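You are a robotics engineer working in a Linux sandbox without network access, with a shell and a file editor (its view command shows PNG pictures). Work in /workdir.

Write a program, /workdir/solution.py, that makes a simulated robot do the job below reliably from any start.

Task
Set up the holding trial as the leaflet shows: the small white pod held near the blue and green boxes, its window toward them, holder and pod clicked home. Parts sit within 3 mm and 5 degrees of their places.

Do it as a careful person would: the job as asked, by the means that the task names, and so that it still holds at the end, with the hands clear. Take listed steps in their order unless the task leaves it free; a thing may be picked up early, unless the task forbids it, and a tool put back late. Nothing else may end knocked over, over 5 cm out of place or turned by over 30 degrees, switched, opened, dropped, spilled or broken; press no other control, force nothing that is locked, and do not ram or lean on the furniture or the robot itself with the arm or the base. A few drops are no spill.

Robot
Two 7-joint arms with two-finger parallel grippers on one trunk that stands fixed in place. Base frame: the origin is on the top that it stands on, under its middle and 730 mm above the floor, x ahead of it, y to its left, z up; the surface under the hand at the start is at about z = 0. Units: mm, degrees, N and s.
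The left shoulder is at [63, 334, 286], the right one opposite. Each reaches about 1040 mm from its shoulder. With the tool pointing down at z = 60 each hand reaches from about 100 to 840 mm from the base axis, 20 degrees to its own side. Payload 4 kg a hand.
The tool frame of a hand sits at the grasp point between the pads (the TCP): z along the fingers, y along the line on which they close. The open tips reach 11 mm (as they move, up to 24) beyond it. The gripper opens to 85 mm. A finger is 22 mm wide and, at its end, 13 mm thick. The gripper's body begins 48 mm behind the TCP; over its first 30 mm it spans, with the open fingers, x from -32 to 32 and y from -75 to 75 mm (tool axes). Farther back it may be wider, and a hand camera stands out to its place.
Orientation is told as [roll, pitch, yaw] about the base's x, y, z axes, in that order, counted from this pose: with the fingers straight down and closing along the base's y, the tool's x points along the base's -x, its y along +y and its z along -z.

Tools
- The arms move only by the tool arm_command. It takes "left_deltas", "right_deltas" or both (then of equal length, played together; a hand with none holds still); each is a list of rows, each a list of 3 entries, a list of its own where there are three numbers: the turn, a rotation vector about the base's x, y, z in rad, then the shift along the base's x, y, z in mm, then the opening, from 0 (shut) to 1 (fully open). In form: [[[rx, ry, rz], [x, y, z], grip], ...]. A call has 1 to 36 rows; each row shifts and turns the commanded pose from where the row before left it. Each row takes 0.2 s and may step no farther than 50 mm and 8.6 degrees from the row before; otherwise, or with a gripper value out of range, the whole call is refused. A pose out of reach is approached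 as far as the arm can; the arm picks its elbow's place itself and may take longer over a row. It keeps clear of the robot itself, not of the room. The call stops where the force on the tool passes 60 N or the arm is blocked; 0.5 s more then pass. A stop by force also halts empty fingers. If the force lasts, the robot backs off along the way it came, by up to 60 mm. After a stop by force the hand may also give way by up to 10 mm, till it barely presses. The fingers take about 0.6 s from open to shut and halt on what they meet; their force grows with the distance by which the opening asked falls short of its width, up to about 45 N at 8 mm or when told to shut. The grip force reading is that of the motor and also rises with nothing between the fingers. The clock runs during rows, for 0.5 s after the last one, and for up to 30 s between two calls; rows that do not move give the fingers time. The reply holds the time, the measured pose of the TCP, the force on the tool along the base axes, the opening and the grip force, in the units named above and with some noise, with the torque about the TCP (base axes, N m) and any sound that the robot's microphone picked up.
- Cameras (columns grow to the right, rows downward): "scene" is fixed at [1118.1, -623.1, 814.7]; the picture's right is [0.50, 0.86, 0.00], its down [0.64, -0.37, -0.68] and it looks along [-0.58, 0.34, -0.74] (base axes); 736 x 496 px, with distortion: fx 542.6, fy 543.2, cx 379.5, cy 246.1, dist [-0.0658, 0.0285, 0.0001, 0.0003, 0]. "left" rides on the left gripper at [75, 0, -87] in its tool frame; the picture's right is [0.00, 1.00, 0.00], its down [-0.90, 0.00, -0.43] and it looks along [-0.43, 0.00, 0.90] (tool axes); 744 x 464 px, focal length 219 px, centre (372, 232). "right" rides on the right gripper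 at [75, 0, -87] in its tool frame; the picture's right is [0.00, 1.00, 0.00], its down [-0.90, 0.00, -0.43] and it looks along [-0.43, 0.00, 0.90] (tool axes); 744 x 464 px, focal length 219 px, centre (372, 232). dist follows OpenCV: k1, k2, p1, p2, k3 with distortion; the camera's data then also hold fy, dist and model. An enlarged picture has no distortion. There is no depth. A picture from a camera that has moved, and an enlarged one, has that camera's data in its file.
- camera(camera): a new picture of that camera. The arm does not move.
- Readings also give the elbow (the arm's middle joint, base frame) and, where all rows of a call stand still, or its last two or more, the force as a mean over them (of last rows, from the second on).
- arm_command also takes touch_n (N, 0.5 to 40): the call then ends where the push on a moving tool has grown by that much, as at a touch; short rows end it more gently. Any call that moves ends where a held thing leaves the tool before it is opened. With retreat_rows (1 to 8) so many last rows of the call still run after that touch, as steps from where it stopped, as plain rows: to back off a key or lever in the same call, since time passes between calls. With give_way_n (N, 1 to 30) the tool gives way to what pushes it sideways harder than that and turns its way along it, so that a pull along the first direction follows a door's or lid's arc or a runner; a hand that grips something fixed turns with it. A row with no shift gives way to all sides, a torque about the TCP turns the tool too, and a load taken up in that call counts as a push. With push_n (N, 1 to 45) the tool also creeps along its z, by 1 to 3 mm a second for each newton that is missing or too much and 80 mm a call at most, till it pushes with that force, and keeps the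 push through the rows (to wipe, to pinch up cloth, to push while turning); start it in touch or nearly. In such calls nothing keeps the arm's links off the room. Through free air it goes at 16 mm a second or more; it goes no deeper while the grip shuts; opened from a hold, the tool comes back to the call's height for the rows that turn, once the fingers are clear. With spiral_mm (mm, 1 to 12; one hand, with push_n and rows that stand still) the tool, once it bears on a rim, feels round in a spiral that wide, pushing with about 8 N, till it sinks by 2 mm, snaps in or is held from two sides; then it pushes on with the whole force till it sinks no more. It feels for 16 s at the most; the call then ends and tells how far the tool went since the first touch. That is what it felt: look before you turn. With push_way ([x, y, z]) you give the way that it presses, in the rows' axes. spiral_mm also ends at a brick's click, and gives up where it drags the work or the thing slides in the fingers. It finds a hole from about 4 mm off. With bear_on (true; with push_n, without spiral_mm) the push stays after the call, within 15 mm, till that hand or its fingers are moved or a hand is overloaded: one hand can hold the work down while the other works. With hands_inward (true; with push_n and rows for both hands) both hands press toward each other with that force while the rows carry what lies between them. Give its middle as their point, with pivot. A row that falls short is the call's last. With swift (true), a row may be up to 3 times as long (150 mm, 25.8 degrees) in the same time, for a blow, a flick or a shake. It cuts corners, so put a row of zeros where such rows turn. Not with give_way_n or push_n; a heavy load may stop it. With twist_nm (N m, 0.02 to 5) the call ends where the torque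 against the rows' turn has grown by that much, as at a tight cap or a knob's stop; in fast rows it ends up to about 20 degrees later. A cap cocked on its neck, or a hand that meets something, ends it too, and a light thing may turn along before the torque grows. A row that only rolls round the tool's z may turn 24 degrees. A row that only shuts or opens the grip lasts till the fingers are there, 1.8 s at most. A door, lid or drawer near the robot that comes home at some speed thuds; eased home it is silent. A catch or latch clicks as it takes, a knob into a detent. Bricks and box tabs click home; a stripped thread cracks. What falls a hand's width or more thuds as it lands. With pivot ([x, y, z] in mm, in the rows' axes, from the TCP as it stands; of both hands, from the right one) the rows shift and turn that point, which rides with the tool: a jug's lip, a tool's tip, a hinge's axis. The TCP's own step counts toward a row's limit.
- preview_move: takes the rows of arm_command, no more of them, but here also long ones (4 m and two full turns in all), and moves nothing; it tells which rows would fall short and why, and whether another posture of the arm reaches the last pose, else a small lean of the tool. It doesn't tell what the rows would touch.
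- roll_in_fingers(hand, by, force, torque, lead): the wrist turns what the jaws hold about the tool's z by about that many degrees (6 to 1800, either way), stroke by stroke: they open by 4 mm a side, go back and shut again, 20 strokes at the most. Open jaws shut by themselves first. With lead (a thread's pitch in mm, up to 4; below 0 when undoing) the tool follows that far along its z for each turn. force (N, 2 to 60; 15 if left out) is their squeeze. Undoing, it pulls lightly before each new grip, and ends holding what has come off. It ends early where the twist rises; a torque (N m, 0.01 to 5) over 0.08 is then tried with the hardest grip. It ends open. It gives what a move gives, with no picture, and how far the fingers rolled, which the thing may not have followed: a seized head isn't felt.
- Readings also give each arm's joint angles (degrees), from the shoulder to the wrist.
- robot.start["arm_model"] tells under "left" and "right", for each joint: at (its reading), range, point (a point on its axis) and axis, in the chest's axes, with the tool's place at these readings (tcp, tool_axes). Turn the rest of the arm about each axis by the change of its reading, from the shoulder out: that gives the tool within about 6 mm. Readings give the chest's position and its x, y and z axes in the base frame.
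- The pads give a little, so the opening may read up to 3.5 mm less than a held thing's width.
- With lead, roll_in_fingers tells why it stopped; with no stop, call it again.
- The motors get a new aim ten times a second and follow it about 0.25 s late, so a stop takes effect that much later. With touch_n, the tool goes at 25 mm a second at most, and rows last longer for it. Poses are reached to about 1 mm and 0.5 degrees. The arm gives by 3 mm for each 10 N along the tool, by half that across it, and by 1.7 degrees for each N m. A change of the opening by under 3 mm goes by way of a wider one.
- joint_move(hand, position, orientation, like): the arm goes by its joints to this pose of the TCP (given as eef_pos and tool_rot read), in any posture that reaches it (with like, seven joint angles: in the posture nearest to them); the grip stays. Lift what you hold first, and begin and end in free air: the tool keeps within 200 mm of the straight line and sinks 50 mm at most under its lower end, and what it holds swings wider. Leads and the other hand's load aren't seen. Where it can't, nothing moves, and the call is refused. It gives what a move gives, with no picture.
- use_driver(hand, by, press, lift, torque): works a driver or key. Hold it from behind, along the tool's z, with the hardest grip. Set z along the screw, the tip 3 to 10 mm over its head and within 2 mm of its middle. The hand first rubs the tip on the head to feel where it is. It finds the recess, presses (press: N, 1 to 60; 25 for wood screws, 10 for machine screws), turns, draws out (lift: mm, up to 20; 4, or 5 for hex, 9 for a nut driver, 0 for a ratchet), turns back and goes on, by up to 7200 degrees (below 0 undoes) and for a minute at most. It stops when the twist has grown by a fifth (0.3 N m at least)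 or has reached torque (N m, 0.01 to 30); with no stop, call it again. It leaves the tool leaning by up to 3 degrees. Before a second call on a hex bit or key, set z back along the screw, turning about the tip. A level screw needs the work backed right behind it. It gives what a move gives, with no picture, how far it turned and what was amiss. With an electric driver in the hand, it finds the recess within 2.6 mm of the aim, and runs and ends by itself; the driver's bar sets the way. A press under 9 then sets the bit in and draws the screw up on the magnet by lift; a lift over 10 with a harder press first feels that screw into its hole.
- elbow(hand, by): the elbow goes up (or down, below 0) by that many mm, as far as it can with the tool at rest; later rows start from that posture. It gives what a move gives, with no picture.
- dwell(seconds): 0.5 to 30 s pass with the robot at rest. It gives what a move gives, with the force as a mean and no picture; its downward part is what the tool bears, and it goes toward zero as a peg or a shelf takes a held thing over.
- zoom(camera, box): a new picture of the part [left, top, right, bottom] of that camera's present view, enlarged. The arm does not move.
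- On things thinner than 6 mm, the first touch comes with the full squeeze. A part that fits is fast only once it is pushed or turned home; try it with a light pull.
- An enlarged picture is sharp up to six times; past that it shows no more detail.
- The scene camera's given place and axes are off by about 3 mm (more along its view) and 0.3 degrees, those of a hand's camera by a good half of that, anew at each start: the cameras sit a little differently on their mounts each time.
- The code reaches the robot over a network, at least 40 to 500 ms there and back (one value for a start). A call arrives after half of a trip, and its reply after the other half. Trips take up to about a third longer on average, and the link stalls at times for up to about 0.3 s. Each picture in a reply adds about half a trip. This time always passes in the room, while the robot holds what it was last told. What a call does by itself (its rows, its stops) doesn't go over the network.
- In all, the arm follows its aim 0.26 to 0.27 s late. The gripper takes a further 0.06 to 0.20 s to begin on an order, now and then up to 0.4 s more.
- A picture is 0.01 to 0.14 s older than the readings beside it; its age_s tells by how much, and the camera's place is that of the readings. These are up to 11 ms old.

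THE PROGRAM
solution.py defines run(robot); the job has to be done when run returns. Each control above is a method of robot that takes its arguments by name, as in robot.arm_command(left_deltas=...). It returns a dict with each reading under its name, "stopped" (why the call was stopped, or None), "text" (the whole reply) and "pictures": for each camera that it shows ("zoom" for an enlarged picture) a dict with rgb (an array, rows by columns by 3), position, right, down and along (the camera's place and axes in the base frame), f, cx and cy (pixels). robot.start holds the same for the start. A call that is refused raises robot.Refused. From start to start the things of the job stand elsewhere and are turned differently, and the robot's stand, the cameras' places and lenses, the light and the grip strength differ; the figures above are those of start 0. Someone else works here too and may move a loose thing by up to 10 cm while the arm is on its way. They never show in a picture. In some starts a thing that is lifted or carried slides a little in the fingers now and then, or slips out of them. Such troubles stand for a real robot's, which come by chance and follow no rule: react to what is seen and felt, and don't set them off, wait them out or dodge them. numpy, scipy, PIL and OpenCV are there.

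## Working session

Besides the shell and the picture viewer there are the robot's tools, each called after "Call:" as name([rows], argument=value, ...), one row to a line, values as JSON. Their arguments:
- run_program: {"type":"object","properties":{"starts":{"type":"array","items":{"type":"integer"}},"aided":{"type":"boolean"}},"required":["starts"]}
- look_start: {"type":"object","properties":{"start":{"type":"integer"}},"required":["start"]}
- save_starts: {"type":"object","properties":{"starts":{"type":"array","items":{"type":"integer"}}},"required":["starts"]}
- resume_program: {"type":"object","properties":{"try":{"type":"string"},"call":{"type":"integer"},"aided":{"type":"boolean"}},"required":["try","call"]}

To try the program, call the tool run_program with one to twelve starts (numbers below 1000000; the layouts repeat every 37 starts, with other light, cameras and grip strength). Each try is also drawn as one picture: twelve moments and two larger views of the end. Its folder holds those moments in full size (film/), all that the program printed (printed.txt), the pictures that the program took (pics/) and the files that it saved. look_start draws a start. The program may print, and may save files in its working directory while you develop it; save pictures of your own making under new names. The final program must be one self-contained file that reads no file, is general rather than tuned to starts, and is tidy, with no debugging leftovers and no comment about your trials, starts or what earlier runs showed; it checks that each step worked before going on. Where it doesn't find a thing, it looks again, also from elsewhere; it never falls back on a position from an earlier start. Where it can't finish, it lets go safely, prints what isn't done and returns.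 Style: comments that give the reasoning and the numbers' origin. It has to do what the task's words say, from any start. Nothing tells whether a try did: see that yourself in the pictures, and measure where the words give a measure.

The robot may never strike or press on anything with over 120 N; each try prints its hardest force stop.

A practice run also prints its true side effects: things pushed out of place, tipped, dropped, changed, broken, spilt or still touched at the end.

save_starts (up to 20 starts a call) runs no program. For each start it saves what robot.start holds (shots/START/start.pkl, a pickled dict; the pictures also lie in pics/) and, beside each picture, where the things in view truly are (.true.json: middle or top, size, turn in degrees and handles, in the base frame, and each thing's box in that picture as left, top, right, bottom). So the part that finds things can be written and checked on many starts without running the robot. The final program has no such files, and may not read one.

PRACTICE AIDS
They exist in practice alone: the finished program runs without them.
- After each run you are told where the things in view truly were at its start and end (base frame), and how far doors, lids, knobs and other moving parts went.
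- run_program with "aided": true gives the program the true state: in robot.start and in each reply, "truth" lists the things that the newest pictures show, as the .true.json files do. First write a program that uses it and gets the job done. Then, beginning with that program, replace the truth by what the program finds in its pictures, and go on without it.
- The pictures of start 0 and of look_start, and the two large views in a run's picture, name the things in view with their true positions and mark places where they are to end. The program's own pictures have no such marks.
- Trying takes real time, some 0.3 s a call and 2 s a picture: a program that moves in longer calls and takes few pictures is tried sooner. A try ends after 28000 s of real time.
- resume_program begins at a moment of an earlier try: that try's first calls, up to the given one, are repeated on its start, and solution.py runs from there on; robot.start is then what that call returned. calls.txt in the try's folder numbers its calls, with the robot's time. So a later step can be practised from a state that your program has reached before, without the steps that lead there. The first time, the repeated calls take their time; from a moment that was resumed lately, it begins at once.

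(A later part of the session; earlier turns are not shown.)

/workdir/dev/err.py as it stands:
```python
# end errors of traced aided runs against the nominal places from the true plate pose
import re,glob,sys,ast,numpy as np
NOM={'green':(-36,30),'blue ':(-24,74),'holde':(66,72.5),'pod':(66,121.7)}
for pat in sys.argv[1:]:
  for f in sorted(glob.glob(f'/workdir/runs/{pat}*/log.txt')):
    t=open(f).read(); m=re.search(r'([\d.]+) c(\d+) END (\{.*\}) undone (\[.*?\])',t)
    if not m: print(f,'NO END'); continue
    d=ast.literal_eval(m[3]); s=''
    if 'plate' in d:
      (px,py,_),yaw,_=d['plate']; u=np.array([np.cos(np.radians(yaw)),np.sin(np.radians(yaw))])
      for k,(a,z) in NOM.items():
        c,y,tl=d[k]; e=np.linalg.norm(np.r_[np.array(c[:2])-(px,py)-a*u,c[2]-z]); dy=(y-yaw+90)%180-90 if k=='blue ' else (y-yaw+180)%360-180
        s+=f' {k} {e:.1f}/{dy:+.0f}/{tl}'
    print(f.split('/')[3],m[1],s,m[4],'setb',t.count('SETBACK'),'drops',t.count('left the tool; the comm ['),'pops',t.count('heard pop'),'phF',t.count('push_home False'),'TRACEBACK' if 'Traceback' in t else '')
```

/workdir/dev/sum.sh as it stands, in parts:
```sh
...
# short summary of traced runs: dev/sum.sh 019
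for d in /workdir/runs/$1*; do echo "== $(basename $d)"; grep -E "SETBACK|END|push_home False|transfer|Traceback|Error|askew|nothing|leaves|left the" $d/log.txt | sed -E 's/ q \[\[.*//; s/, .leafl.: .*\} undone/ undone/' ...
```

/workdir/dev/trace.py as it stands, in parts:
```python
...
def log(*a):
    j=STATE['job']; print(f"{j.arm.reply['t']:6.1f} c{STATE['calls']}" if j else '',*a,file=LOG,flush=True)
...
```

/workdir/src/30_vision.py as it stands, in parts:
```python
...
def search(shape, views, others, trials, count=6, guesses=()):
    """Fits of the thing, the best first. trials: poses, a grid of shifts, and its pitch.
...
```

Call:
run_program(starts=[148,151,153,157,159,161,162,166,176,178,179,181], aided=true)

```text
start 148: the program ran to its end; ended at 722 s after 332 calls; force stops 0; side effects: none; picture: runs/027_start148/film.png
truly, at the start (base frame, mm): green trial box middle [679.0, -628.0, 21.0], turned -26.0 degrees; blue trial box middle [534.0, -555.0, 31.0], turned -162.0 degrees; pod holder middle [298.0, -176.0, 17.0], turned 91.0 degrees; small white pod middle [516.0, -119.0, 14.0], turned -149.0 degrees; leaflet middle [345.0, -588.0, 133.0], turned 136.0 degrees; trial plate middle [590.0, -357.0, 17.0], turned 135.0 degrees; parts mat middle [400.0, -221.0, 2.0], turned 136.0 degrees
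truly, at the end (base frame, mm): green trial box middle [616.0, -382.0, 30.0], turned 135.0 degrees; blue trial box middle [607.0, -373.0, 74.0], turned 135.0 degrees; pod holder middle [543.0, -310.0, 73.0], turned 135.0 degrees; small white pod middle [543.0, -310.0, 122.0], turned 134.0 degrees; trial plate middle [590.0, -357.0, 17.0], turned 135.0 degrees; leaflet middle [345.0, -588.0, 133.0], turned 136.0 degrees; parts mat middle [400.0, -221.0, 2.0], turned 136.0 degrees
Setback: the pod is not where it should be

start 151: the program ran to its end; ended at 585 s after 267 calls; force stops 0; side effects: none; picture: runs/027_start151/film.png
truly, at the start (base frame, mm): green trial box middle [716.0, -490.0, 21.0], turned 24.0 degrees; blue trial box middle [633.0, -598.0, 31.0], turned -29.0 degrees; pod holder middle [392.0, -352.0, 57.0], turned 128.0 degrees; small white pod middle [465.0, -226.0, 14.0], turned -114.0 degrees; leaflet middle [338.0, -558.0, 133.0], turned 138.0 degrees; trial plate middle [590.0, -357.0, 17.0], turned 135.0 degrees; parts mat middle [381.0, -189.0, 2.0], turned 138.0 degrees
truly, at the end (base frame, mm): green trial box middle [616.0, -383.0, 30.0], turned 135.0 degrees; blue trial box middle [609.0, -374.0, 74.0], turned 135.0 degrees; pod holder middle [544.0, -311.0, 73.0], turned 135.0 degrees; small white pod middle [544.0, -311.0, 122.0], turned 135.0 degrees; trial plate middle [590.0, -357.0, 17.0], turned 135.0 degrees; leaflet middle [338.0, -558.0, 133.0], turned 138.0 degrees; parts mat middle [381.0, -189.0, 2.0], turned 138.0 degrees

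start 153: the program ran to its end; ended at 947 s after 467 calls; force stops 0; side effects: none; picture: runs/027_start153/film.png
truly, at the start (base frame, mm): green trial box middle [768.0, -532.0, 21.0], turned -43.0 degrees; blue trial box middle [607.0, -647.0, 31.0], turned 93.0 degrees; pod holder middle [315.0, -197.0, 61.0], turned 43.0 degrees; small white pod middle [337.0, -96.0, 14.0], turned -59.0 degrees; leaflet middle [291.0, -516.0, 133.0], turned 137.0 degrees; parts mat middle [354.0, -210.0, 2.0], turned 125.0 degrees; trial plate middle [590.0, -357.0, 17.0], turned 135.0 degrees
truly, at the end (base frame, mm): green trial box middle [616.0, -382.0, 30.0], turned 135.0 degrees; blue trial box middle [607.0, -374.0, 74.0], turned 135.0 degrees; pod holder middle [543.0, -310.0, 73.0], turned 135.0 degrees; small white pod middle [544.0, -310.0, 122.0], turned 135.0 degrees; trial plate middle [590.0, -357.0, 17.0], turned 135.0 degrees; parts mat middle [354.0, -210.0, 2.0], turned 125.0 degrees; leaflet middle [291.0, -516.0, 133.0], turned 137.0 degrees
Setback: the part has slipped out of the fingers
Setback: the part has slipped out of the fingers
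Setback: the green box is not squarely between the fingers
Setback: the blue box is not squarely between the fingers

start 157: the program ran to its end; ended at 776 s after 381 calls; force stops 0; side effects: none; picture: runs/027_start157/film.png
truly, at the start (base frame, mm): green trial box middle [323.0, -515.0, 21.0], turned 105.0 degrees; blue trial box middle [202.0, -537.0, 31.0], turned 73.0 degrees; pod holder middle [85.0, -191.0, 57.0], turned -68.0 degrees; small white pod middle [350.0, -171.0, 30.0], turned 122.0 degrees; trial plate middle [215.0, -320.0, 17.0], turned 90.0 degrees
truly, at the end (base frame, mm): green trial box middle [215.0, -356.0, 30.0], turned 90.0 degrees; blue trial box middle [216.0, -345.0, 74.0], turned 90.0 degrees; pod holder middle [214.0, -253.0, 73.0], turned 90.0 degrees; small white pod middle [214.0, -253.0, 123.0], turned 90.0 degrees; trial plate middle [215.0, -320.0, 17.0], turned 90.0 degrees; parts mat middle [200.0, -80.0, 2.0], turned 90.0 degrees; leaflet middle [-132.0, -263.0, 133.0], turned 90.0 degrees
Setback: the part has slipped out of the fingers

start 159: the program ran to its end; ended at 511 s after 245 calls; force stops 0; side effects: none; picture: runs/027_start159/film.png
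truly, at the start (base frame, mm): green trial box middle [784.0, -648.0, 21.0], turned 138.0 degrees; blue trial box middle [665.0, -559.0, 31.0], turned 116.0 degrees; pod holder middle [398.0, -312.0, 57.0], turned -120.0 degrees; small white pod middle [503.0, -71.0, 34.0], turned -112.0 degrees; leaflet middle [378.0, -553.0, 133.0], turned 145.0 degrees; parts mat middle [462.0, -148.0, 2.0], turned 132.0 degrees; trial plate middle [590.0, -357.0, 17.0], turned 135.0 degrees
truly, at the end (base frame, mm): green trial box middle [615.0, -383.0, 30.0], turned 135.0 degrees; blue trial box middle [606.0, -374.0, 74.0], turned -45.0 degrees; pod holder middle [543.0, -310.0, 73.0], turned 135.0 degrees; small white pod middle [544.0, -310.0, 122.0], turned 135.0 degrees; trial plate middle [590.0, -357.0, 17.0], turned 135.0 degrees; parts mat middle [462.0, -148.0, 2.0], turned 132.0 degrees; leaflet middle [378.0, -553.0, 133.0], turned 145.0 degrees

start 161: the program ran to its end; ended at 578 s after 281 calls; force stops 0; side effects: none; picture: runs/027_start161/film.png
truly, at the start (base frame, mm): green trial box middle [782.0, -539.0, 21.0], turned -65.0 degrees; blue trial box middle [623.0, -600.0, 31.0], turned 67.0 degrees; pod holder middle [272.0, -333.0, 17.0], turned 118.0 degrees; small white pod middle [268.0, -174.0, 34.0], turned 132.0 degrees; leaflet middle [362.0, -587.0, 133.0], turned 134.0 degrees; trial plate middle [520.0, -286.0, 17.0], turned 135.0 degrees; parts mat middle [266.0, -170.0, 2.0], turned 132.0 degrees
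truly, at the end (base frame, mm): green trial box middle [545.0, -312.0, 30.0], turned 135.0 degrees; blue trial box middle [537.0, -303.0, 74.0], turned 135.0 degrees; pod holder middle [473.0, -240.0, 73.0], turned 135.0 degrees; small white pod middle [474.0, -240.0, 122.0], turned 135.0 degrees; trial plate middle [520.0, -286.0, 17.0], turned 135.0 degrees; parts mat middle [266.0, -170.0, 2.0], turned 132.0 degrees; leaflet middle [362.0, -588.0, 133.0], turned 134.0 degrees

start 162: the program ran to its end; ended at 1098 s after 556 calls; force stops 0; side effects: none; picture: runs/027_start162/film.png
truly, at the start (base frame, mm): green trial box middle [686.0, -430.0, 21.0], turned 166.0 degrees; blue trial box middle [559.0, -506.0, 31.0], turned 94.0 degrees; pod holder middle [186.0, -262.0, 57.0], turned -62.0 degrees; small white pod middle [587.0, -144.0, 30.0], turned 125.0 degrees; leaflet middle [297.0, -530.0, 133.0], turned 132.0 degrees; trial plate middle [520.0, -286.0, 17.0], turned 135.0 degrees; parts mat middle [339.0, -127.0, 2.0], turned 135.0 degrees
truly, at the end (base frame, mm): green trial box middle [545.0, -312.0, 30.0], turned 135.0 degrees; blue trial box middle [536.0, -303.0, 74.0], turned -45.0 degrees; pod holder middle [473.0, -240.0, 73.0], turned 135.0 degrees; small white pod middle [474.0, -240.0, 122.0], turned 135.0 degrees; trial plate middle [520.0, -286.0, 17.0], turned 135.0 degrees; parts mat middle [339.0, -127.0, 2.0], turned 135.0 degrees; leaflet middle [297.0, -530.0, 133.0], turned 132.0 degrees
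Setback: the green box is not where it should be
Setback: the part has slipped out of the fingers
Setback: the part has slipped out of the fingers
Setback: the holder is not squarely between the fingers

start 166: the program ran to its end; ended at 676 s after 277 calls; force stops 0; side effects: none; picture: runs/027_start166/film.png
truly, at the start (base frame, mm): green trial box middle [744.0, -519.0, 21.0], turned 31.0 degrees; blue trial box middle [617.0, -554.0, 31.0], turned 86.0 degrees; pod holder middle [409.0, -307.0, 17.0], turned -62.0 degrees; small white pod middle [631.0, -231.0, 30.0], turned -99.0 degrees; leaflet middle [331.0, -527.0, 133.0], turned 140.0 degrees; parts mat middle [375.0, -180.0, 2.0], turned 118.0 degrees; trial plate middle [590.0, -357.0, 17.0], turned 135.0 degrees
truly, at the end (base frame, mm): green trial box middle [616.0, -383.0, 30.0], turned 135.0 degrees; blue trial box middle [608.0, -374.0, 74.0], turned -46.0 degrees; pod holder middle [543.0, -310.0, 73.0], turned 135.0 degrees; small white pod middle [544.0, -310.0, 122.0], turned 135.0 degrees; trial plate middle [590.0, -357.0, 17.0], turned 135.0 degrees; parts mat middle [375.0, -180.0, 2.0], turned 118.0 degrees; leaflet middle [331.0, -527.0, 133.0], turned 140.0 degrees
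Setback: the green box is not where it should be

start 176: the program ran to its end; ended at 830 s after 404 calls; force stops 0; side effects: none; picture: runs/027_start176/film.png
truly, at the start (base frame, mm): green trial box middle [866.0, -494.0, 21.0], turned 65.0 degrees; blue trial box middle [697.0, -626.0, 31.0], turned 60.0 degrees; pod holder middle [496.0, -367.0, 17.0], turned 119.0 degrees; small white pod middle [519.0, -193.0, 34.0], turned 4.0 degrees; leaflet middle [360.0, -568.0, 133.0], turned 140.0 degrees; parts mat middle [523.0, -231.0, 2.0], turned 111.0 degrees; trial plate middle [661.0, -428.0, 17.0], turned 135.0 degrees
truly, at the end (base frame, mm): green trial box middle [687.0, -453.0, 30.0], turned 135.0 degrees; blue trial box middle [678.0, -444.0, 74.0], turned 135.0 degrees; pod holder middle [614.0, -380.0, 73.0], turned 135.0 degrees; small white pod middle [615.0, -380.0, 123.0], turned 135.0 degrees; parts mat middle [523.0, -231.0, 2.0], turned 111.0 degrees; trial plate middle [661.0, -428.0, 17.0], turned 135.0 degrees; leaflet middle [360.0, -568.0, 133.0], turned 140.0 degrees
Setback: the pod is not where it should be

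start 178: the program ran to its end; ended at 773 s after 308 calls; force stops 0; side effects: none; picture: runs/027_start178/film.png
truly, at the start (base frame, mm): green trial box middle [784.0, -488.0, 21.0], turned -167.0 degrees; blue trial box middle [652.0, -545.0, 31.0], turned 97.0 degrees; pod holder middle [461.0, -399.0, 57.0], turned 70.0 degrees; small white pod middle [472.0, -278.0, 23.0], turned -45.0 degrees; leaflet middle [363.0, -542.0, 133.0], turned 136.0 degrees; trial plate middle [590.0, -357.0, 17.0], turned 135.0 degrees; parts mat middle [413.0, -209.0, 2.0], turned 127.0 degrees
truly, at the end (base frame, mm): green trial box middle [615.0, -383.0, 30.0], turned 135.0 degrees; blue trial box middle [606.0, -374.0, 74.0], turned -45.0 degrees; pod holder middle [543.0, -310.0, 73.0], turned 135.0 degrees; small white pod middle [543.0, -310.0, 122.0], turned 135.0 degrees; parts mat middle [413.0, -209.0, 2.0], turned 127.0 degrees; trial plate middle [590.0, -357.0, 17.0], turned 135.0 degrees; leaflet middle [363.0, -542.0, 133.0], turned 136.0 degrees
Setback: the part has slipped out of the fingers

start 179: the program ran to its end; ended at 930 s after 404 calls; force stops 0; side effects: none; picture: runs/027_start179/film.png
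truly, at the start (base frame, mm): green trial box middle [794.0, -452.0, 21.0], turned 66.0 degrees; blue trial box middle [703.0, -614.0, 31.0], turned 44.0 degrees; pod holder middle [421.0, -281.0, 21.0], turned -131.0 degrees; small white pod middle [484.0, -126.0, 34.0], turned -19.0 degrees; leaflet middle [339.0, -521.0, 133.0], turned 134.0 degrees; parts mat middle [386.0, -152.0, 2.0], turned 133.0 degrees; trial plate middle [590.0, -357.0, 17.0], turned 135.0 degrees
truly, at the end (base frame, mm): green trial box middle [616.0, -383.0, 30.0], turned 135.0 degrees; blue trial box middle [607.0, -374.0, 74.0], turned 135.0 degrees; pod holder middle [544.0, -310.0, 73.0], turned 135.0 degrees; small white pod middle [545.0, -311.0, 122.0], turned 135.0 degrees; trial plate middle [590.0, -357.0, 17.0], turned 135.0 degrees; leaflet middle [339.0, -521.0, 133.0], turned 134.0 degrees; parts mat middle [386.0, -152.0, 2.0], turned 133.0 degrees

start 181: the program ran to its end; ended at 504 s after 252 calls; force stops 0; side effects: none; picture: runs/027_start181/film.png
truly, at the start (base frame, mm): green trial box middle [710.0, -387.0, 21.0], turned 116.0 degrees; blue trial box middle [792.0, -542.0, 31.0], turned -31.0 degrees; pod holder middle [383.0, -217.0, 27.0], turned -37.0 degrees; small white pod middle [411.0, -106.0, 33.0], turned 50.0 degrees; leaflet middle [357.0, -539.0, 133.0], turned 134.0 degrees; trial plate middle [520.0, -286.0, 17.0], turned 135.0 degrees; parts mat middle [342.0, -83.0, 2.0], turned 137.0 degrees
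truly, at the end (base frame, mm): green trial box middle [545.0, -312.0, 30.0], turned 135.0 degrees; blue trial box middle [536.0, -304.0, 74.0], turned 135.0 degrees; pod holder middle [473.0, -240.0, 73.0], turned 135.0 degrees; small white pod middle [473.0, -240.0, 122.0], turned 135.0 degrees; parts mat middle [342.0, -83.0, 2.0], turned 137.0 degrees; trial plate middle [520.0, -286.0, 17.0], turned 135.0 degrees
```

```bash
cd /workdir; rm -rf src_019 src_020; cp -r src src_027; python3 dev/err.py 027; for s in 153 162 157 178; do echo == $s; grep -nE "SETBACK|left the|heard thud|push_home|transfer|END" runs/027_start$s/log.txt | sed -E 's/ q \[\[.*//' | cut -c1-190; done
```

```text
027_start148 721.6  green 0.7/+0/0 blue  1.0/+0/0 holde 0.7/+0/0 pod 0.6/-1/0 [] setb 1 drops 0 pops 0 phF 0 
027_start151 585.3  green 0.8/+0/0 blue  2.0/+0/0 holde 1.1/+0/1 pod 1.0/+0/1 [] setb 0 drops 0 pops 0 phF 0 
027_start153 947.1  green 0.7/+0/0 blue  0.0/+0/0 holde 0.7/+0/0 pod 0.8/+0/0 [] setb 4 drops 2 pops 0 phF 0 
027_start157 776.1  green 0.0/+0/0 blue  1.4/+0/0 holde 1.5/+0/1 pod 1.9/+0/1 [] setb 1 drops 0 pops 0 phF 0 
027_start159 510.7  green 0.7/+0/0 blue  1.0/+0/0 holde 0.7/+0/0 pod 0.8/+0/0 [] setb 0 drops 0 pops 0 phF 0 
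027_start161 577.7  green 0.7/+0/0 blue  0.0/+0/0 holde 0.9/+0/1 pod 1.0/+0/1 [] setb 0 drops 0 pops 0 phF 1 
027_start162 1097.5  green 0.7/+0/0 blue  1.0/+0/0 holde 0.9/+0/1 pod 1.0/+0/1 [] setb 4 drops 0 pops 0 phF 0 
027_start166 675.3  green 0.8/+0/0 blue  1.0/-1/0 holde 0.7/+0/0 pod 0.8/+0/0 [] setb 1 drops 0 pops 0 phF 0 
027_start176 829.5  green 0.7/+0/0 blue  1.0/+0/0 holde 1.5/+0/1 pod 2.0/+0/1 [] setb 1 drops 0 pops 2 phF 0 
027_start178 772.6  green 0.7/+0/0 blue  1.0/+0/0 holde 0.7/+0/0 pod 0.6/+0/0 [] setb 1 drops 1 pops 0 phF 0 
027_start179 930.4  green 0.8/+0/0 blue  0.0/+0/0 holde 0.9/+0/1 pod 1.8/+0/1 [] setb 4 drops 0 pops 0 phF 0 
027_start181 504.1  green 0.7/+0/0 blue  1.4/+0/0 holde 0.9/+0/0 pod 0.8/+0/0 [] setb 0 drops 0 pops 0 phF 1 
== 153
16: 146.5 c48   transfer w56 tilt 10->10 tip [ 0.  0. 21.] to (615.8,-382.7,30.0) y134.9 t0.0
19: 170.7 c61     arm_command {} heard None stopped in row 18 : the held thing left the tool; the comm [702.4, -466.0, 76.7] w 0.1 
20: 175.7 c61 !! SETBACK in carry : the part has slipped out of the fingers
26: 254.8 c102   transfer w56 tilt 1->0 tip [ 0.  0. 17.] to (615.8,-382.7,30.0) y134.9 t0.0
29: 277.2 c115     arm_command {} heard None stopped in row 10 : the held thing left the tool; the comm [700.7, -461.9, 83.6] w 0.0 
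30: 280.4 c115 !! SETBACK in carry : the part has slipped out of the fingers
36: 358.9 c156   transfer w56 tilt 1->0 tip [ 0.  0. 17.] to (615.8,-382.7,30.0) y134.9 t0.0
39: 388.0 c170 !! SETBACK in check_grip : the green box is not squarely between the fingers
40: 388.0 c171     arm_command {} heard None stopped in row 1 : the held thing left the tool; the comma [615.4, -381.2, 71.2] w 0.0 
48: 504.8 c222   transfer w44 tilt 0->0 tip [ 0.  0. 31.] to (607.4,-373.7,73.7) y-45.1 t0.5
51: 531.6 c234 !! SETBACK in check_grip : the blue box is not squarely between the fingers
60: 627.9 c285   transfer w44 tilt 0->0 tip [ 0.  0. 31.] to (607.3,-373.8,73.8) y134.9 t0.4
67: 665.0 c308   push_home True snapped False err place [1.4 0.4] F [0.4, -0.2, 0.4]
72: 695.2 c325   transfer w45 tilt 0->0 tip [ 0.  0. 71.] to (543.5,-310.1,72.5) y134.9 t0.0
92: 749.2 c359   push_home True snapped True err place [1.1 0.6] F [-0.5, 0.5, -1.0]
97: 774.7 c375   transfer: none 1 0s
98: 774.7 c375   transfer w38 tilt 29->60 tip [-5.  0. 43.] to (401.9,-183.9,30.0) y-60.0 t0.0
107: 848.8 c410   transfer w38 tilt 0->0 tip [-10.  -0.  28.] to (544.1,-310.3,121.9) y134.9 t0.4
119: 904.4 c439   push_home True snapped True err place [0.7 0.5] F [1.5, -0.7, -0.2]
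125: 947.1 c467 END {'green': ((616, -382, 30), 135.0, 0), 'blue ': ((607, -374, 74), 135.0, 0), 'holde': ((543, -310, 73), 135.0, 0), 'pod': ((544, -310, 122), 135.0, 0), 'leafl': ((291, -5
== 162
17: 137.1 c48   transfer w56 tilt 1->0 tip [ 0.  0. 17.] to (545.1,-311.8,30.0) y135.0 t0.0
18: 155.2 c55 !! SETBACK in confirm : the green box is not where it should be
27: 228.9 c93   transfer w56 tilt 1->0 tip [ 0.  0. 17.] to (545.1,-311.8,30.0) y135.0 t0.0
29: 248.7 c103     arm_command {} heard None stopped in row 3 : the held thing left the tool; the comma [697.9, -518.3, 67.6] w 0.0 
30: 250.7 c103 !! SETBACK in pick : the part has slipped out of the fingers
39: 331.1 c144   transfer w56 tilt 1->0 tip [ 0.  0. 17.] to (545.1,-311.8,30.0) y135.0 t0.0
41: 351.5 c154     arm_command {} heard None stopped in row 3 : the held thing left the tool; the comma [697.4, -516.8, 67.4] w 0.0 
42: 353.5 c154 !! SETBACK in pick : the part has slipped out of the fingers
51: 435.9 c195   transfer w56 tilt 1->0 tip [ 0.  0. 17.] to (545.1,-311.8,30.0) y135.0 t0.0
58: 475.1 c216   push_home True snapped False err place [0.4 0.2] F [2.6, -1.4, 1.1]
63: 503.3 c232   transfer w44 tilt 0->0 tip [ 0.  0. 31.] to (536.4,-303.2,74.0) y-45.1 t0.1
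71: 553.0 c256   push_home True snapped False err place [1.4 0.2] F [2.2, -0.3, 0.3]
76: 579.1 c272   transfer w45 tilt 40->40 tip [-8. -0. 87.] to (472.6,-239.4,72.5) y135.0 t0.0
78: 598.6 c282 !! SETBACK in check_grip : the holder is not squarely between the fingers
79: 598.6 c283     arm_command {} heard None stopped in row 1 : the held thing left the tool; the comma [189.3, -267.7, 135.1] w 0.1 
94: 792.6 c386   transfer: none 1 0s
95: 792.6 c386   transfer w35 tilt 46->40 tip [ 0.  7. 74.] to (306.0,-152.0,22.5) y-150.0 t90.0
103: 851.8 c417   transfer: none 1 0s
104: 851.8 c417   transfer w35 tilt 24->60 tip [ 0. -3. 79.] to (306.0,-152.0,56.5) y-120.0 t0.0
113: 915.1 c450   transfer w45 tilt 0->0 tip [ 0.  0. 71.] to (472.6,-239.4,72.5) y135.0 t0.0
132: 968.4 c483   push_home True snapped True err place [0.7 0.1] F [-1.1, 1.0, -2.3]
136: 994.4 c499   transfer w38 tilt 0->0 tip [-10.  -0.  28.] to (473.4,-240.1,121.8) y134.9 t0.4
148:1050.6 c528   push_home True snapped True err place [1.1 0.7] F [-1.5, 1.9, 0.5]
153:1097.5 c556 END {'green': ((545, -312, 30), 135.0, 0), 'blue ': ((536, -303, 74), -45.0, 0), 'holde': ((473, -240, 73), 135.0, 1), 'pod': ((474, -240, 122), 135.0, 1), 'leafl': ((297, -5
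== 157
28: 246.2 c102   transfer w56 tilt 40->40 tip [ 5.  0. 31.] to (215.0,-356.0,30.0) y90.1 t0.0
35: 281.1 c123   push_home True snapped False err place [0.8 0.2] F [-1.8, 1.4, 0.3]
40: 307.2 c138   transfer w50 tilt 20->20 tip [ 0. -2. 35.] to (215.5,-344.4,74.0) y90.1 t0.2
47: 346.4 c161   push_home True snapped False err place [0.9 0.4] F [-2.4, 1.0, 1.5]
53: 373.1 c177   transfer: none 1 0s
54: 373.1 c177   transfer w35 tilt 31->30 tip [ 0. 11. 79.] to (218.1,-63.9,56.5) y-60.0 t0.0
62: 434.1 c209   transfer w45 tilt 20->20 tip [-3.  0. 72.] to (214.9,-253.5,72.5) y90.1 t0.0
64: 464.5 c220     arm_command {} heard None stopped in row 3 : the held thing left the tool; the comma [221.2, -68.0, 127.3] w 0.0 
65: 466.7 c220 !! SETBACK in pick : the part has slipped out of the fingers
76: 570.9 c272   transfer w45 tilt 20->20 tip [-4.  0. 70.] to (214.9,-253.5,72.5) y90.1 t0.0
93: 635.8 c305   push_home True snapped True err place [1.1 0.4] F [0.7, -1.3, 1.9]
98: 672.0 c323   transfer w38 tilt 10->10 tip [-8.  0. 41.] to (214.4,-253.5,121.8) y90.1 t0.3
111: 725.8 c352   push_home True snapped True err place [1.5 0.8] F [1.0, -1.7, 0.5]
118: 776.1 c381 END {'green': ((215, -356, 30), 90.0, 0), 'blue ': ((216, -345, 74), 90.0, 0), 'holde': ((214, -253, 73), 90.0, 1), 'pod': ((214, -253, 123), 90.0, 1), 'plate': ((215, -320, 
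== 178
15: 160.6 c47   transfer w56 tilt 10->10 tip [-0.  0. 21.] to (615.9,-382.6,30.2) y134.9 t0.0
22: 211.7 c69   push_home True snapped False err place [0.5 0.2] F [-0.2, 0.3, 0.2]
27: 246.9 c86   transfer w50 tilt 0->0 tip [ 0.  0. 31.] to (607.2,-374.3,74.1) y135.0 t0.3
34: 296.7 c109   push_home True snapped False err place [1.  0.5] F [1.6, 0.6, -0.2]
39: 331.3 c126   transfer w45 tilt 0->0 tip [ 0.  0. 71.] to (543.5,-310.0,72.7) y134.9 t0.0
57: 398.1 c159   push_home True snapped True err place [0.2 0.2] F [1.9, 0.7, -0.3]
62: 425.5 c174   transfer: none 1 2s
63: 425.5 c174   transfer w38 tilt 17->0 tip [ 0.  0. 28.] to (226.1,24.2,14.0) y0.0 t90.0
66: 477.8 c187     arm_command {} heard None stopped in row 21 : the held thing left the tool; the comm [224.0, 21.1, 67.4] w 0.0 
67: 484.2 c187 !! SETBACK in carry : the part has slipped out of the fingers
76: 644.1 c250   transfer w38 tilt 49->40 tip [-2.  0. 31.] to (543.7,-310.4,121.8) y134.8 t0.3
90: 719.3 c281   push_home True snapped True err place [0.7 0.5] F [2.5, -0.8, -1.9]
96: 772.6 c308 END {'green': ((615, -383, 30), 135.0, 0), 'blue ': ((606, -374, 74), -45.0, 0), 'holde': ((543, -310, 73), 135.0, 0), 'pod': ((543, -310, 122), 135.0, 0), 'leafl': ((363, -54
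```

```bash
cd /workdir; sed -n '/STEP holder/,$p' runs/027_start176/log.txt | sed -E 's/ q \[\[.*//' | grep -v "posture fix" | cut -c1-170 | tail -75; grep -E "SETBACK" -B3 runs/027_start179/log.txt | cut -c1-170
```

```text
 354.8 c151      press aim [ 0.   0.  10.8] tool [-1.1  0.1 11.6] rot [-0.1 -0.1 -0.2] F [0.5, -1.7, 0.7] snap False
 356.0 c152      press aim [ 0.8 -0.1 10.2] tool [-1.   0.4 11.6] rot [-0.2  0.  -0.3] F [-0.4, -1.3, 2.4] snap False
 357.1 c153      press aim [ 1.5 -0.3  9.6] tool [-0.6  0.2 11.2] rot [-0.1  0.2 -0.3] F [-1.2, 0.5, 2.4] snap False
 358.3 c154      press aim [ 2.  -0.5  7.6] tool [-0.4  0.3  8.5] rot [-0.1  0.2 -0.3] F [-1.6, -0.2, 3.5] snap False
 359.5 c155      press aim [ 2.3 -0.7  5.6] tool [-0.4  0.1  6.5] rot [-0.1  0.2 -0.3] F [-2.5, -0.6, 4.6] snap False
 360.7 c156      press aim [ 2.6 -0.7  3.6] tool [-0.4  0.1  6.1] rot [-0.1  0.2 -0.3] F [-2.9, -0.5, 5.3] snap False
 361.8 c157      press aim [ 2.9 -0.8  1.6] tool [ 0.6 -0.6  5.4] rot [-0.3 -0.1 -0.3] F [-1.9, -0.2, 6.9] snap False
 363.0 c158      press aim [ 2.5 -0.4  1. ] tool [ 0.6 -0.6  5.2] rot [-0.3 -0.1 -0.4] F [-1.4, -1.6, 9.6] snap False
 364.2 c159      press aim [2.1 0.  0.4] tool [ 0.8 -0.7  4.6] rot [-0.3 -0.2 -0.4] F [-1.9, -1.9, 9.7] snap False
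 365.4 c160      press aim [ 1.6  0.5 -0.2] tool [ 0.6 -0.6  4.5] rot [-0.4 -0.3 -0.4] F [-0.7, -1.4, 9.8] snap False
 366.5 c161      press aim [ 1.2  1.  -0.8] tool [ 0.6 -0.4  4.4] rot [-0.6 -0.3 -0.4] F [-0.9, -3.1, 10.8] snap False
 367.7 c162      press aim [ 0.8  1.2 -2.8] tool [0.2 0.3 3.9] rot [-0.6 -0.4 -0.3] F [1.0, -2.9, 11.2] snap False
 368.9 c163      press aim [ 0.7  1.  -4.8] tool [0.7 0.2 3.3] rot [-0.5 -0.5 -0.2] F [-0.6, -1.4, 14.4] snap False
 368.9 c164     arm_command {} heard snap None [603.8, -368.8, 100.5] w 44.8 
 370.0 c164      press aim [ 0.2  0.9 -6.8] tool [0.9 0.3 0.4] rot [-0.5 -0.6 -0.1] F [0.6, -1.3, 11.3] snap True
 371.2 c165      press aim [0.9 0.3 0.4] tool [0.5 0.6 0.3] rot [-0.5 -0.7 -0.1] F [2.6, -1.5, -1.9] snap True
 371.2 c165   push_home True snapped True err place [1.  0.9] F [2.6, -1.5, -1.9]
 377.4 c169   confirm holde v31 m0.75 iv0.41 moved [0.8 0.6] (614.7,-380.4,72.9) y135.4 t0.6 T(614, -380, 73) y135 t1
 377.4 c169 STEP pod
 401.1 c181   search pod v[32, 33] m0.51 e481 iv1.5 (518.4,-192.5,34.4) y4.0 t0.4 T(519, -193, 34) y4 t0 rival m0.39 e353  12s
 401.1 c181   transfer w38 tilt 0->1 tip [-10.  -0.  28.] to (615.4,-380.6,122.1) y135.4 t0.6
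 414.9 c187 !! SETBACK in confirm : the pod is not where it should be
 414.9 c187 overview (0,)
 458.4 c211 STEP blue box
 479.0 c221 STEP holder
 497.6 c232 STEP pod
 521.5 c244   search pod v[43, 44] m0.42 e455 iv1.5 (518.7,-192.9,34.1) y4.1 t0.3 T(519, -193, 34) y4 t0 rival m0.44 e406  17s
 536.5 c250   search pod v[43, 44, 45] m0.49 e742 iv2.3 (518.7,-192.9,34.2) y3.9 t0.6 T(519, -193, 34) y4 t0 rival m0.43 e579  25s
 536.5 c250   transfer w28 tilt 1->1 tip [ 0.  0. 48.] to (614.5,-379.8,122.3) y134.9 t1.1
 565.0 c258   confirm pod v46 m0.72 iv0.40 moved [0.1 0.8] (518.8,-192.8,34.3) y3.8 t0.2 T(519, -193, 34) y4 t0
 574.8 c264   hold v47 m0.62 change [ 0.   0.1 -0.1] [-0.5  0.   0.1] (518.2,-192.9,63.1) y3.9 t0.7 T(519, -193, 63) y4 t1 2s
 592.5 c269   hold v48 m0.59 change [-0.1 -0.  -0. ] [-0.3  0.   0.1] (614.3,-379.2,177.0) y134.8 t1.0 T(614, -379, 177) y135 t1 2s
 594.5 c271   confirm holde v49 m0.62 iv0.16 moved [0.2 0.2] (614.6,-380.3,73.1) y135.0 t1.1 T(614, -380, 73) y135 t1
 604.3 c274     arm_command {'touch_n': 5} heard snap stopped in row 4 : the force on the tool changed by as muc [613.8, -378.6, 164.5] w 27.9 
 607.1 c276   hold v50 m0.45 change [0.1 0.  0.1] [-0.   0.1  0.1] (614.3,-379.7,123.0) y134.7 t1.1 T(614, -380, 123) y135 t1 3s
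 610.6 c278      press aim [0.  0.  0.8] tool [-0.1  0.1  0.8] rot [-0.   0.1 -0.2] F [0.4, 0.6, 0.4] snap True
 611.8 c279      press aim [ 0.1 -0.  -1.2] tool [-0.1  0.1  0.8] rot [-0.   0.1 -0.2] F [-0.8, 0.0, 3.0] snap True
 613.0 c280      press aim [ 0.1 -0.1 -3.2] tool [-0.1  0.1  0.8] rot [-0.   0.1 -0.2] F [-1.5, 0.3, 6.4] snap True
 613.9 c281      press aim [-0.1  0.1  0.8] tool [-0.2  0.3  0.8] rot [-0.1  0.1 -0.2] F [0.5, -1.3, 0.7] snap True
 613.9 c281   push_home True snapped True err place [2.1 1.2] F [0.5, -1.3, 0.7]
 620.3 c285   confirm pod v51 m0.67 iv0.36 moved [1.3 0.3] (614.4,-378.5,122.4) y134.7 t1.1 T(614, -379, 123) y135 t1
 620.3 c285 STEP pod
 639.0 c297   transfer w38 tilt 1->1 tip [-10.   0.  28.] to (614.5,-379.8,122.3) y134.9 t1.1
 650.9 c303   confirm pod v54 m0.78 iv0.61 moved [0.2 0.7] (614.0,-379.2,122.7) y135.0 t1.7 T(614, -379, 123) y135 t1
 658.5 c307     arm_command {} heard pop None [619.5, -385.6, 175.9] w 38.2 
 661.2 c309   hold v55 m0.68 change [-0.3 -0.3  0.1] [-0.  -0.3  0. ] (612.8,-378.9,152.7) y135.2 t1.4 T(613, -379, 153) y135 t1 2s
 666.2 c312   hold v56 m0.70 change [-0.1 -0.   0.1] [0.1 0.  0.1] (613.5,-379.3,177.7) y135.1 t1.4 T(613, -380, 178) y135 t1 2s
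 668.3 c314   confirm holde v57 m0.72 iv0.26 moved [1.  0.4] (613.8,-379.5,73.1) y134.9 t0.8 T(614, -380, 73) y135 t1
 678.1 c317     arm_command {'touch_n': 5} heard snap stopped in row 4 : the force on the tool changed by as muc [620.9, -386.6, 145.5] w 38.2 
 680.9 c319   hold v58 m0.75 change [ 0.  -0.  -0.1] [-0.  -0.2  0. ] (614.1,-379.6,122.7) y135.1 t0.8 T(614, -380, 123) y135 t1 3s
 684.1 c321      press aim [0.  0.  0.4] tool [-0.7  0.3  0.4] rot [0.  0.  0.1] F [2.2, 1.5, -2.5] snap True
 685.5 c322      press aim [ 0.5 -0.2 -0.2] tool [-0.5  0.2  0.4] rot [0.1 0.1 0.1] F [0.9, 1.0, -0.3] snap True
 686.6 c323      press aim [ 0.8 -0.4 -2.2] tool [-0.5  0.2  0.4] rot [0.1 0.1 0.1] F [-0.9, 2.8, 3.3] snap True
 687.6 c324      press aim [-0.5  0.2  0.4] tool [-0.8  0.4  0.4] rot [-0.1 -0.   0.1] F [0.9, 0.5, 0.1] snap True
 687.6 c324   push_home True snapped True err place [2.2 1.1] F [0.9, 0.5, 0.1]
 694.0 c328   confirm pod v59 m0.79 iv0.61 moved [1.  0.8] (613.5,-379.9,122.4) y135.0 t1.7 T(613, -380, 123) y135 t1
 694.0 c328 STEP blue box
 717.6 c340 STEP pod
 736.3 c351   transfer w28 tilt 1->1 tip [ 0.  0. 48.] to (614.5,-379.8,122.3) y134.9 t1.1
 747.6 c357   confirm pod v64 m0.73 iv0.36 moved [0.2 0.3] (613.2,-379.5,123.0) y135.0 t1.0 T(613, -380, 123) y135 t1
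 754.3 c361     arm_command {} heard pop None [612.9, -379.7, 194.3] w 28.2 
 756.9 c363   hold v65 m0.55 change [-0.3 -0.4  0. ] [-0.1  0.4  0. ] (613.4,-379.6,152.7) y135.0 t1.0 T(613, -380, 152) y135 t1 2s
 761.7 c366   hold v66 m0.39 change [-0.1 -0.   0.1] [0.  0.1 0. ] (614.3,-380.3,176.9) y135.0 t1.0 T(615, -381, 177) y135 t1 2s
 763.9 c368   confirm holde v67 m0.57 iv0.17 moved [0.7 0.3] (613.7,-380.2,73.1) y135.1 t1.2 T(614, -380, 73) y135 t1
 773.6 c371     arm_command {'touch_n': 5} heard snap stopped in row 3 : the force on the tool changed by as muc [614.7, -379.7, 164.2] w 28.2 
 776.2 c373   hold v68 m0.41 change [0.1 0.  0.1] [-0.   0.2  0. ] (614.7,-379.9,122.6) y134.9 t0.8 T(615, -380, 123) y135 t1 3s
 779.4 c375      press aim [0.  0.  0.4] tool [ 0.  -0.3  0.4] rot [ 0.2 -0.1  0. ] F [0.3, 2.3, -2.2] snap True
 780.5 c376      press aim [-0.   0.2 -1.6] tool [ 0.  -0.3  0.4] rot [ 0.2 -0.1  0. ] F [-0.6, 0.6, 1.8] snap True
 781.7 c377      press aim [-0.   0.5 -3.6] tool [-0.2 -0.1  0.3] rot [ 0.2 -0.1  0. ] F [-0.6, 1.1, 5.3] snap True
 782.9 c378      press aim [-0.2 -0.1  0.3] tool [-0.1 -0.   0.3] rot [ 0.2 -0.1  0. ] F [1.2, -0.1, -1.5] snap True
 782.9 c378   push_home True snapped True err place [1.7 1. ] F [1.2, -0.1, -1.5]
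 789.0 c382   confirm pod v69 m0.70 iv0.36 moved [0.2 0.2] (614.5,-380.0,122.3) y135.1 t1.1 T(615, -380, 123) y135 t1
 789.0 c382 STEP blue box
 807.1 c392 STEP pod
 829.5 c404 END {'green': ((687, -453, 30), 135.0, 0), 'blue ': ((678, -444, 74), 135.0, 0), 'holde': ((614, -380, 73), 135.0, 1), 'pod': ((615, -380, 123), 135.0, 1), 'l
 263.7 c114 STEP holder
 281.6 c124     posture fix [-18.  -1. -24.  -0.  10.  -5. -10.]
 284.6 c126   search holde v[24, 25] m0.12 e-154 iv1.0 (457.9,-292.3,25.1) y-46.8 t89.6 T(421, -281, 21) y-131 t84 rival m0.09 e-194  6s
 284.6 c126 !! SETBACK in examine : the holder is not there
--
 406.6 c184     posture fix [14. -2. 21.  0. -7. -1.  8.]
 419.5 c191     posture fix [-15.  -0. -19.  -0.   4.  -6.  -5.]
 422.3 c193   search holde v[35, 36] m0.11 e-178 iv0.9 (467.4,-286.8,33.7) y43.9 t108.8 T(421, -281, 21) y-131 t84 rival m0.09 e-202  14s
 422.3 c193 !! SETBACK in examine : the holder is not there
--
 666.1 c306     posture fix [19. -1. 21.  0. -4. -1.  5.]
 684.1 c315   search pod v[54, 55] m0.17 e-88 iv1.1 (387.2,-241.0,27.6) y119.9 t85.2 T(484, -126, 34) y-19 t0 rival m0.15 e-110  4s
 684.1 c315   search pod v[54, 55] m0.15 e-115 iv1.1 (386.7,-241.4,27.8) y132.4 t89.8 T(484, -126, 34) y-19 t0 rival m0.14 e-135 leaning 32s
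 684.1 c315 !! SETBACK in examine : the pod is not there
--
 767.5 c331     posture fix [-36.  -1. -42.  -1.   7.  -6.  -9.]
 771.3 c333   search pod v[56, 57, 58] m0.20 e-60 iv1.7 (435.7,-231.0,36.3) y130.8 t34.2 T(484, -126, 34) y-19 t0 rival m0.20 e-64  5s
 771.3 c333   search pod v[56, 57, 58] m0.23 e12 iv1.5 (437.0,-244.5,46.6) y-45.1 t89.8 T(484, -126, 34) y-19 t0 rival m0.20 e-27 leaning 23s
 771.3 c333 !! SETBACK in examine : the pod is not there
```

View /workdir/runs/027_start176/film.png

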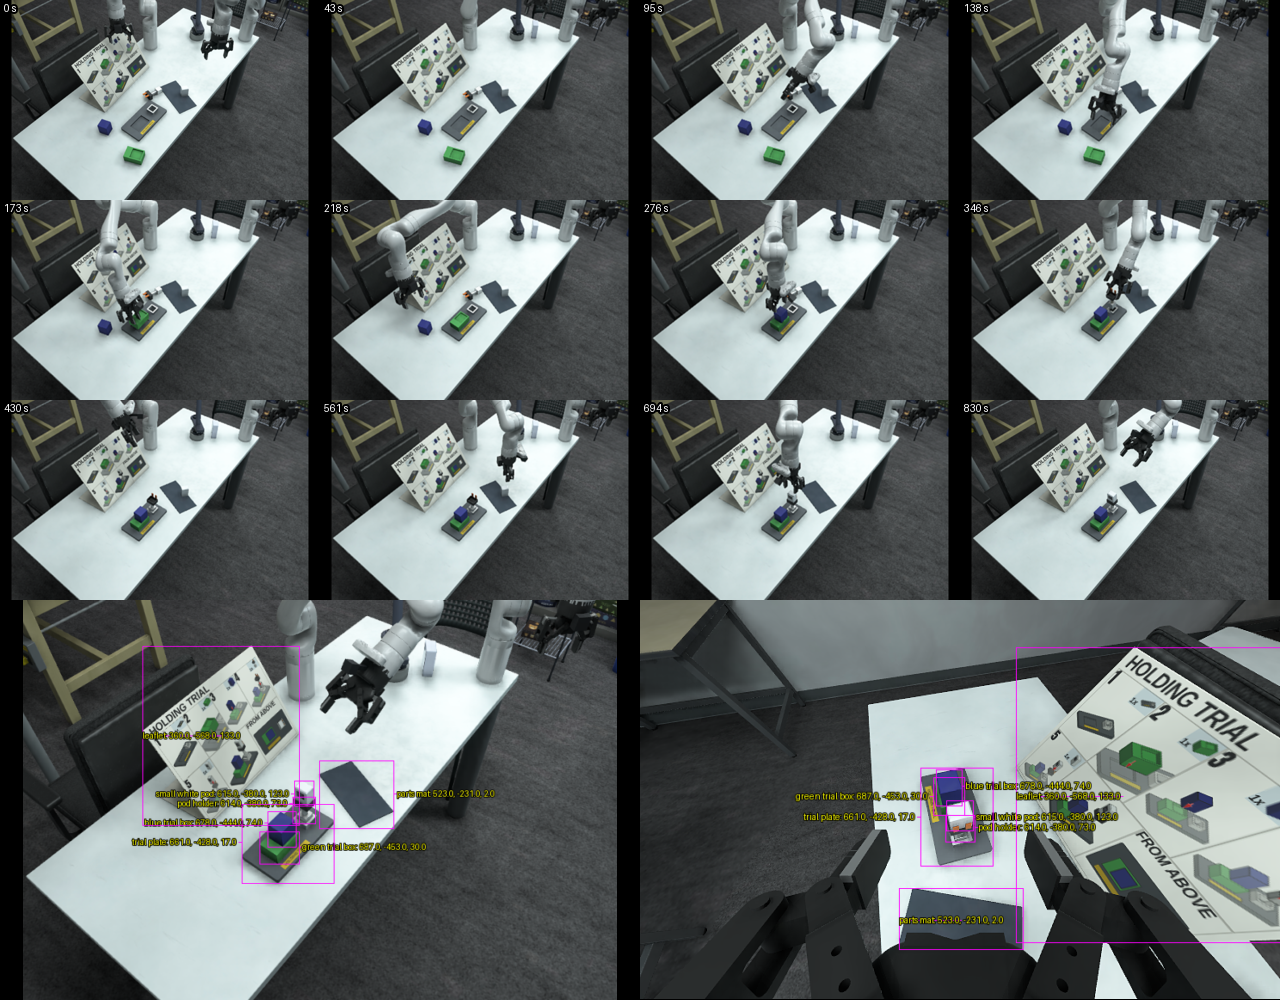

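```bash
cd /workdir; cat > dev/lean.py <<'P'
import re,glob,sys,numpy as np
for pat in sys.argv[1:]:
  for f in sorted(glob.glob(f'/workdir/runs/{pat}*/log.txt')):
    L=open(f).read().split('\n'); part=None; P=[]; snap=None
    for i,l in enumerate(L):
        m=re.search(r'STEP (\w+)',l)
        if m: part=m[1]
        m=re.search(r'press aim \[(.*?)\] tool \[(.*?)\] rot \[(.*?)\] F \[(.*?)\] snap (\w+)',l)
        if m: P.append(([np.array(m[k].replace(',',' ').split(),float) for k in (1,2,3,4)],m[5]=='True'))
        if 'push_home' in l and P:
            if part=='holder' and P[-1][1]:
                k=[p[1] for p in P].index(True); c=re.search(r'confirm holde.* (t[\d.]+) T',L[i+1])
                e=re.search(r'err place \[(.*?)\]',l)[1]
                print(f.split('/')[3][4:],len(P),'rot0',P[0][0][2][:2],'pre',P[max(k-1,0)][0][2][:2],P[max(k-1,0)][0][1],'snap',P[k][0][2][:2],P[k][0][1][:2],'Fxy',P[k][0][3][:2],'end',P[-1][0][2][:2],'err',e,c and c[1])
            P=[]
P
python3 dev/lean.py 027 025
```

```text
start148 12 rot0 [-0.2 -0.3] pre [-0.3 -0.2] [ 0.2 -0.2  4.7] snap [-0.2 -0.4] [-0.2 -0.2] Fxy [ 3.2 -4.4] end [-0.2 -0.4] err 0.8 0.5 t0.1
start151 12 rot0 [-0.   0.3] pre [0.4 0.4] [ 0.  -0.1  5.3] snap [0.4 0.3] [ 0.5 -0.5] Fxy [-3.2  2. ] end [0.2 0.2] err 1.6 0.3 t0.2
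start153 11 rot0 [0.1 0.2] pre [-0.  -0.5] [0.2 0.3 0.3] snap [ 0.1 -0.6] [0.2 0.2] Fxy [ 0.1 -0.8] end [ 0.1 -0.6] err 1.1 0.6 t0.4
start157 7 rot0 [0.4 0. ] pre [0.3 0. ] [0.5 0.3 4. ] snap [ 0.2 -0.4] [-0.4  0.3] Fxy [1.6 2. ] end [ 0.1 -0.4] err 1.1 0.4 t0.3
start159 8 rot0 [ 0.1 -0. ] pre [0.  0.2] [0.1 0.2 4.4] snap [0.1 0.1] [-0.2  0.2] Fxy [-4.9 -0.9] end [0.  0.1] err 0.6 0.1 t0.3
start161 8 rot0 [-0.2 -0.2] pre [-0.4 -0.3] [0.5 0.2 4.4] snap [-0.5 -0.5] [0.1 0.1] Fxy [ 0.9 -2.8] end [-0.5 -0.5] err 1.3 0.8 t0.1
start162 11 rot0 [0.2 0.1] pre [ 0. -0.] [ 0.3 -0.2  4.1] snap [ 0. -0.] [ 0.3 -0.2] Fxy [-3.1 -0.8] end [0.1 0.1] err 0.7 0.1 t0.4
start166 9 rot0 [0.1 0.1] pre [0.4 0.2] [ 0.4 -0.3  4.2] snap [0.4 0.2] [ 0.2 -0.3] Fxy [-1.4 -0.9] end [0.5 0.2] err 0.5 0.6 t0.3
start176 15 rot0 [-0.1 -0.1] pre [-0.5 -0.5] [0.7 0.2 3.3] snap [-0.5 -0.6] [0.9 0.3] Fxy [ 0.6 -1.3] end [-0.5 -0.7] err 1.  0.9 t0.6
start178 8 rot0 [-0.1  0.1] pre [-0.   0.3] [ 0.2 -0.1  3.8] snap [-0.   0.1] [-0.2  0.1] Fxy [-1.4 -0.2] end [-0.   0.1] err 0.2 0.2 t0.1
start179 10 rot0 [0.1 0.3] pre [-0.1 -0. ] [ 0.6 -0.2  2.3] snap [-0.2 -0.1] [ 0.2 -0.2] Fxy [-2.4 -0.9] end [-0.1 -0. ] err 0.8 0.1 t0.7
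start181 12 rot0 [-0.  -0.2] pre [-0.  -0.2] [ 0.1 -0.   0.4] snap [-0.  -0.2] [0.1 0.2] Fxy [ 1.1 -2.1] end [-0.  -0.2] err 1.3 0.2 t0.1
start102 11 rot0 [ 0.2 -0.3] pre [-0.2 -0.9] [ 0.4 -0.6  3.9] snap [-0.3 -0.8] [ 0.3 -0.2] Fxy [ 1.4 -1.4] end [-0.3 -0.6] err 1.2 0.7 t0.5
start104 11 rot0 [ 0.2 -0.2] pre [-0.2 -0.5] [ 0.5 -0.4  1.8] snap [-0.2 -0.6] [ 0.1 -0.1] Fxy [-0.1  0. ] end [-0.3 -0.9] err 0.6 0.9 t0.7
start105 10 rot0 [-0.1 -0.2] pre [-0.  -0.2] [ 0.3 -0.3  4.3] snap [-0.1 -0.3] [ 0.1 -0.2] Fxy [ 1.7 -2. ] end [-0.1 -0.3] err 0.5 0.5 t0.4
start109 11 rot0 [0.4 0. ] pre [0. 0.] [ 0.2 -0.1  4.3] snap [0. 0.] [ 0.1 -0. ] Fxy [-2.2  0. ] end [0.2 0. ] err 1.1 0.2 t0.1
start110 11 rot0 [-0.2 -0.2] pre [-0.4  0.2] [0.7 0.2 4.3] snap [-0.2 -0.1] [0.5 0. ] Fxy [-2.  -1.4] end [-0.3  0. ] err 1.6 0.3 t0.4
start74 16 rot0 [-0.3 -0.1] pre [0.5 0.5] [0.3 0.2 3.4] snap [0.6 0.3] [0.2 0. ] Fxy [-0.8  0.8] end [0.7 0.4] err 0.3 0.8 t0.3
start77 10 rot0 [-0.2  0.4] pre [0.2 0.1] [0.1 0.2 4. ] snap [0.1 0.1] [-0.1 -0. ] Fxy [-3.6  0.8] end [0.1 0.1] err 1.3 0.3 t0.3
start78 11 rot0 [-0.   0.1] pre [-0.  -0.1] [ 0.1 -0.2  4.6] snap [-0.  -0.1] [-0.1  0.1] Fxy [-1.2 -0.4] end [ 0.  -0.2] err 1.  0.2 t0.0
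start79 12 rot0 [-0.   0.7] pre [0.1 0.2] [-0.  -0.1  4.8] snap [-0.   0.1] [-0.1  0.2] Fxy [-2.6  0.4] end [-0.   0.1] err 1.4 0.2 t0.3
start84 11 rot0 [-0.2  0.2] pre [-0.4 -0.6] [ 0.2 -0.2  2.6] snap [-0.5 -0.5] [ 0.2 -0.1] Fxy [-1.6 -1.2] end [-0.6 -0.6] err 1.5 0.8 t0.5
start85 7 rot0 [0.2 0.1] pre [0.2 0.3] [0.2 0.2 4.8] snap [0.2 0.3] [0.  0.2] Fxy [-4.6  0.2] end [0.2 0.3] err 1.3 0.4 t0.4
start91 15 rot0 [ 0.1 -0.2] pre [-0.  -0.2] [ 0.6 -0.1  4.2] snap [-0.  -0.6] [ 0.1 -0.3] Fxy [ 0.  -1.6] end [-0.  -0.6] err 0.8 0.7 t0.3
```

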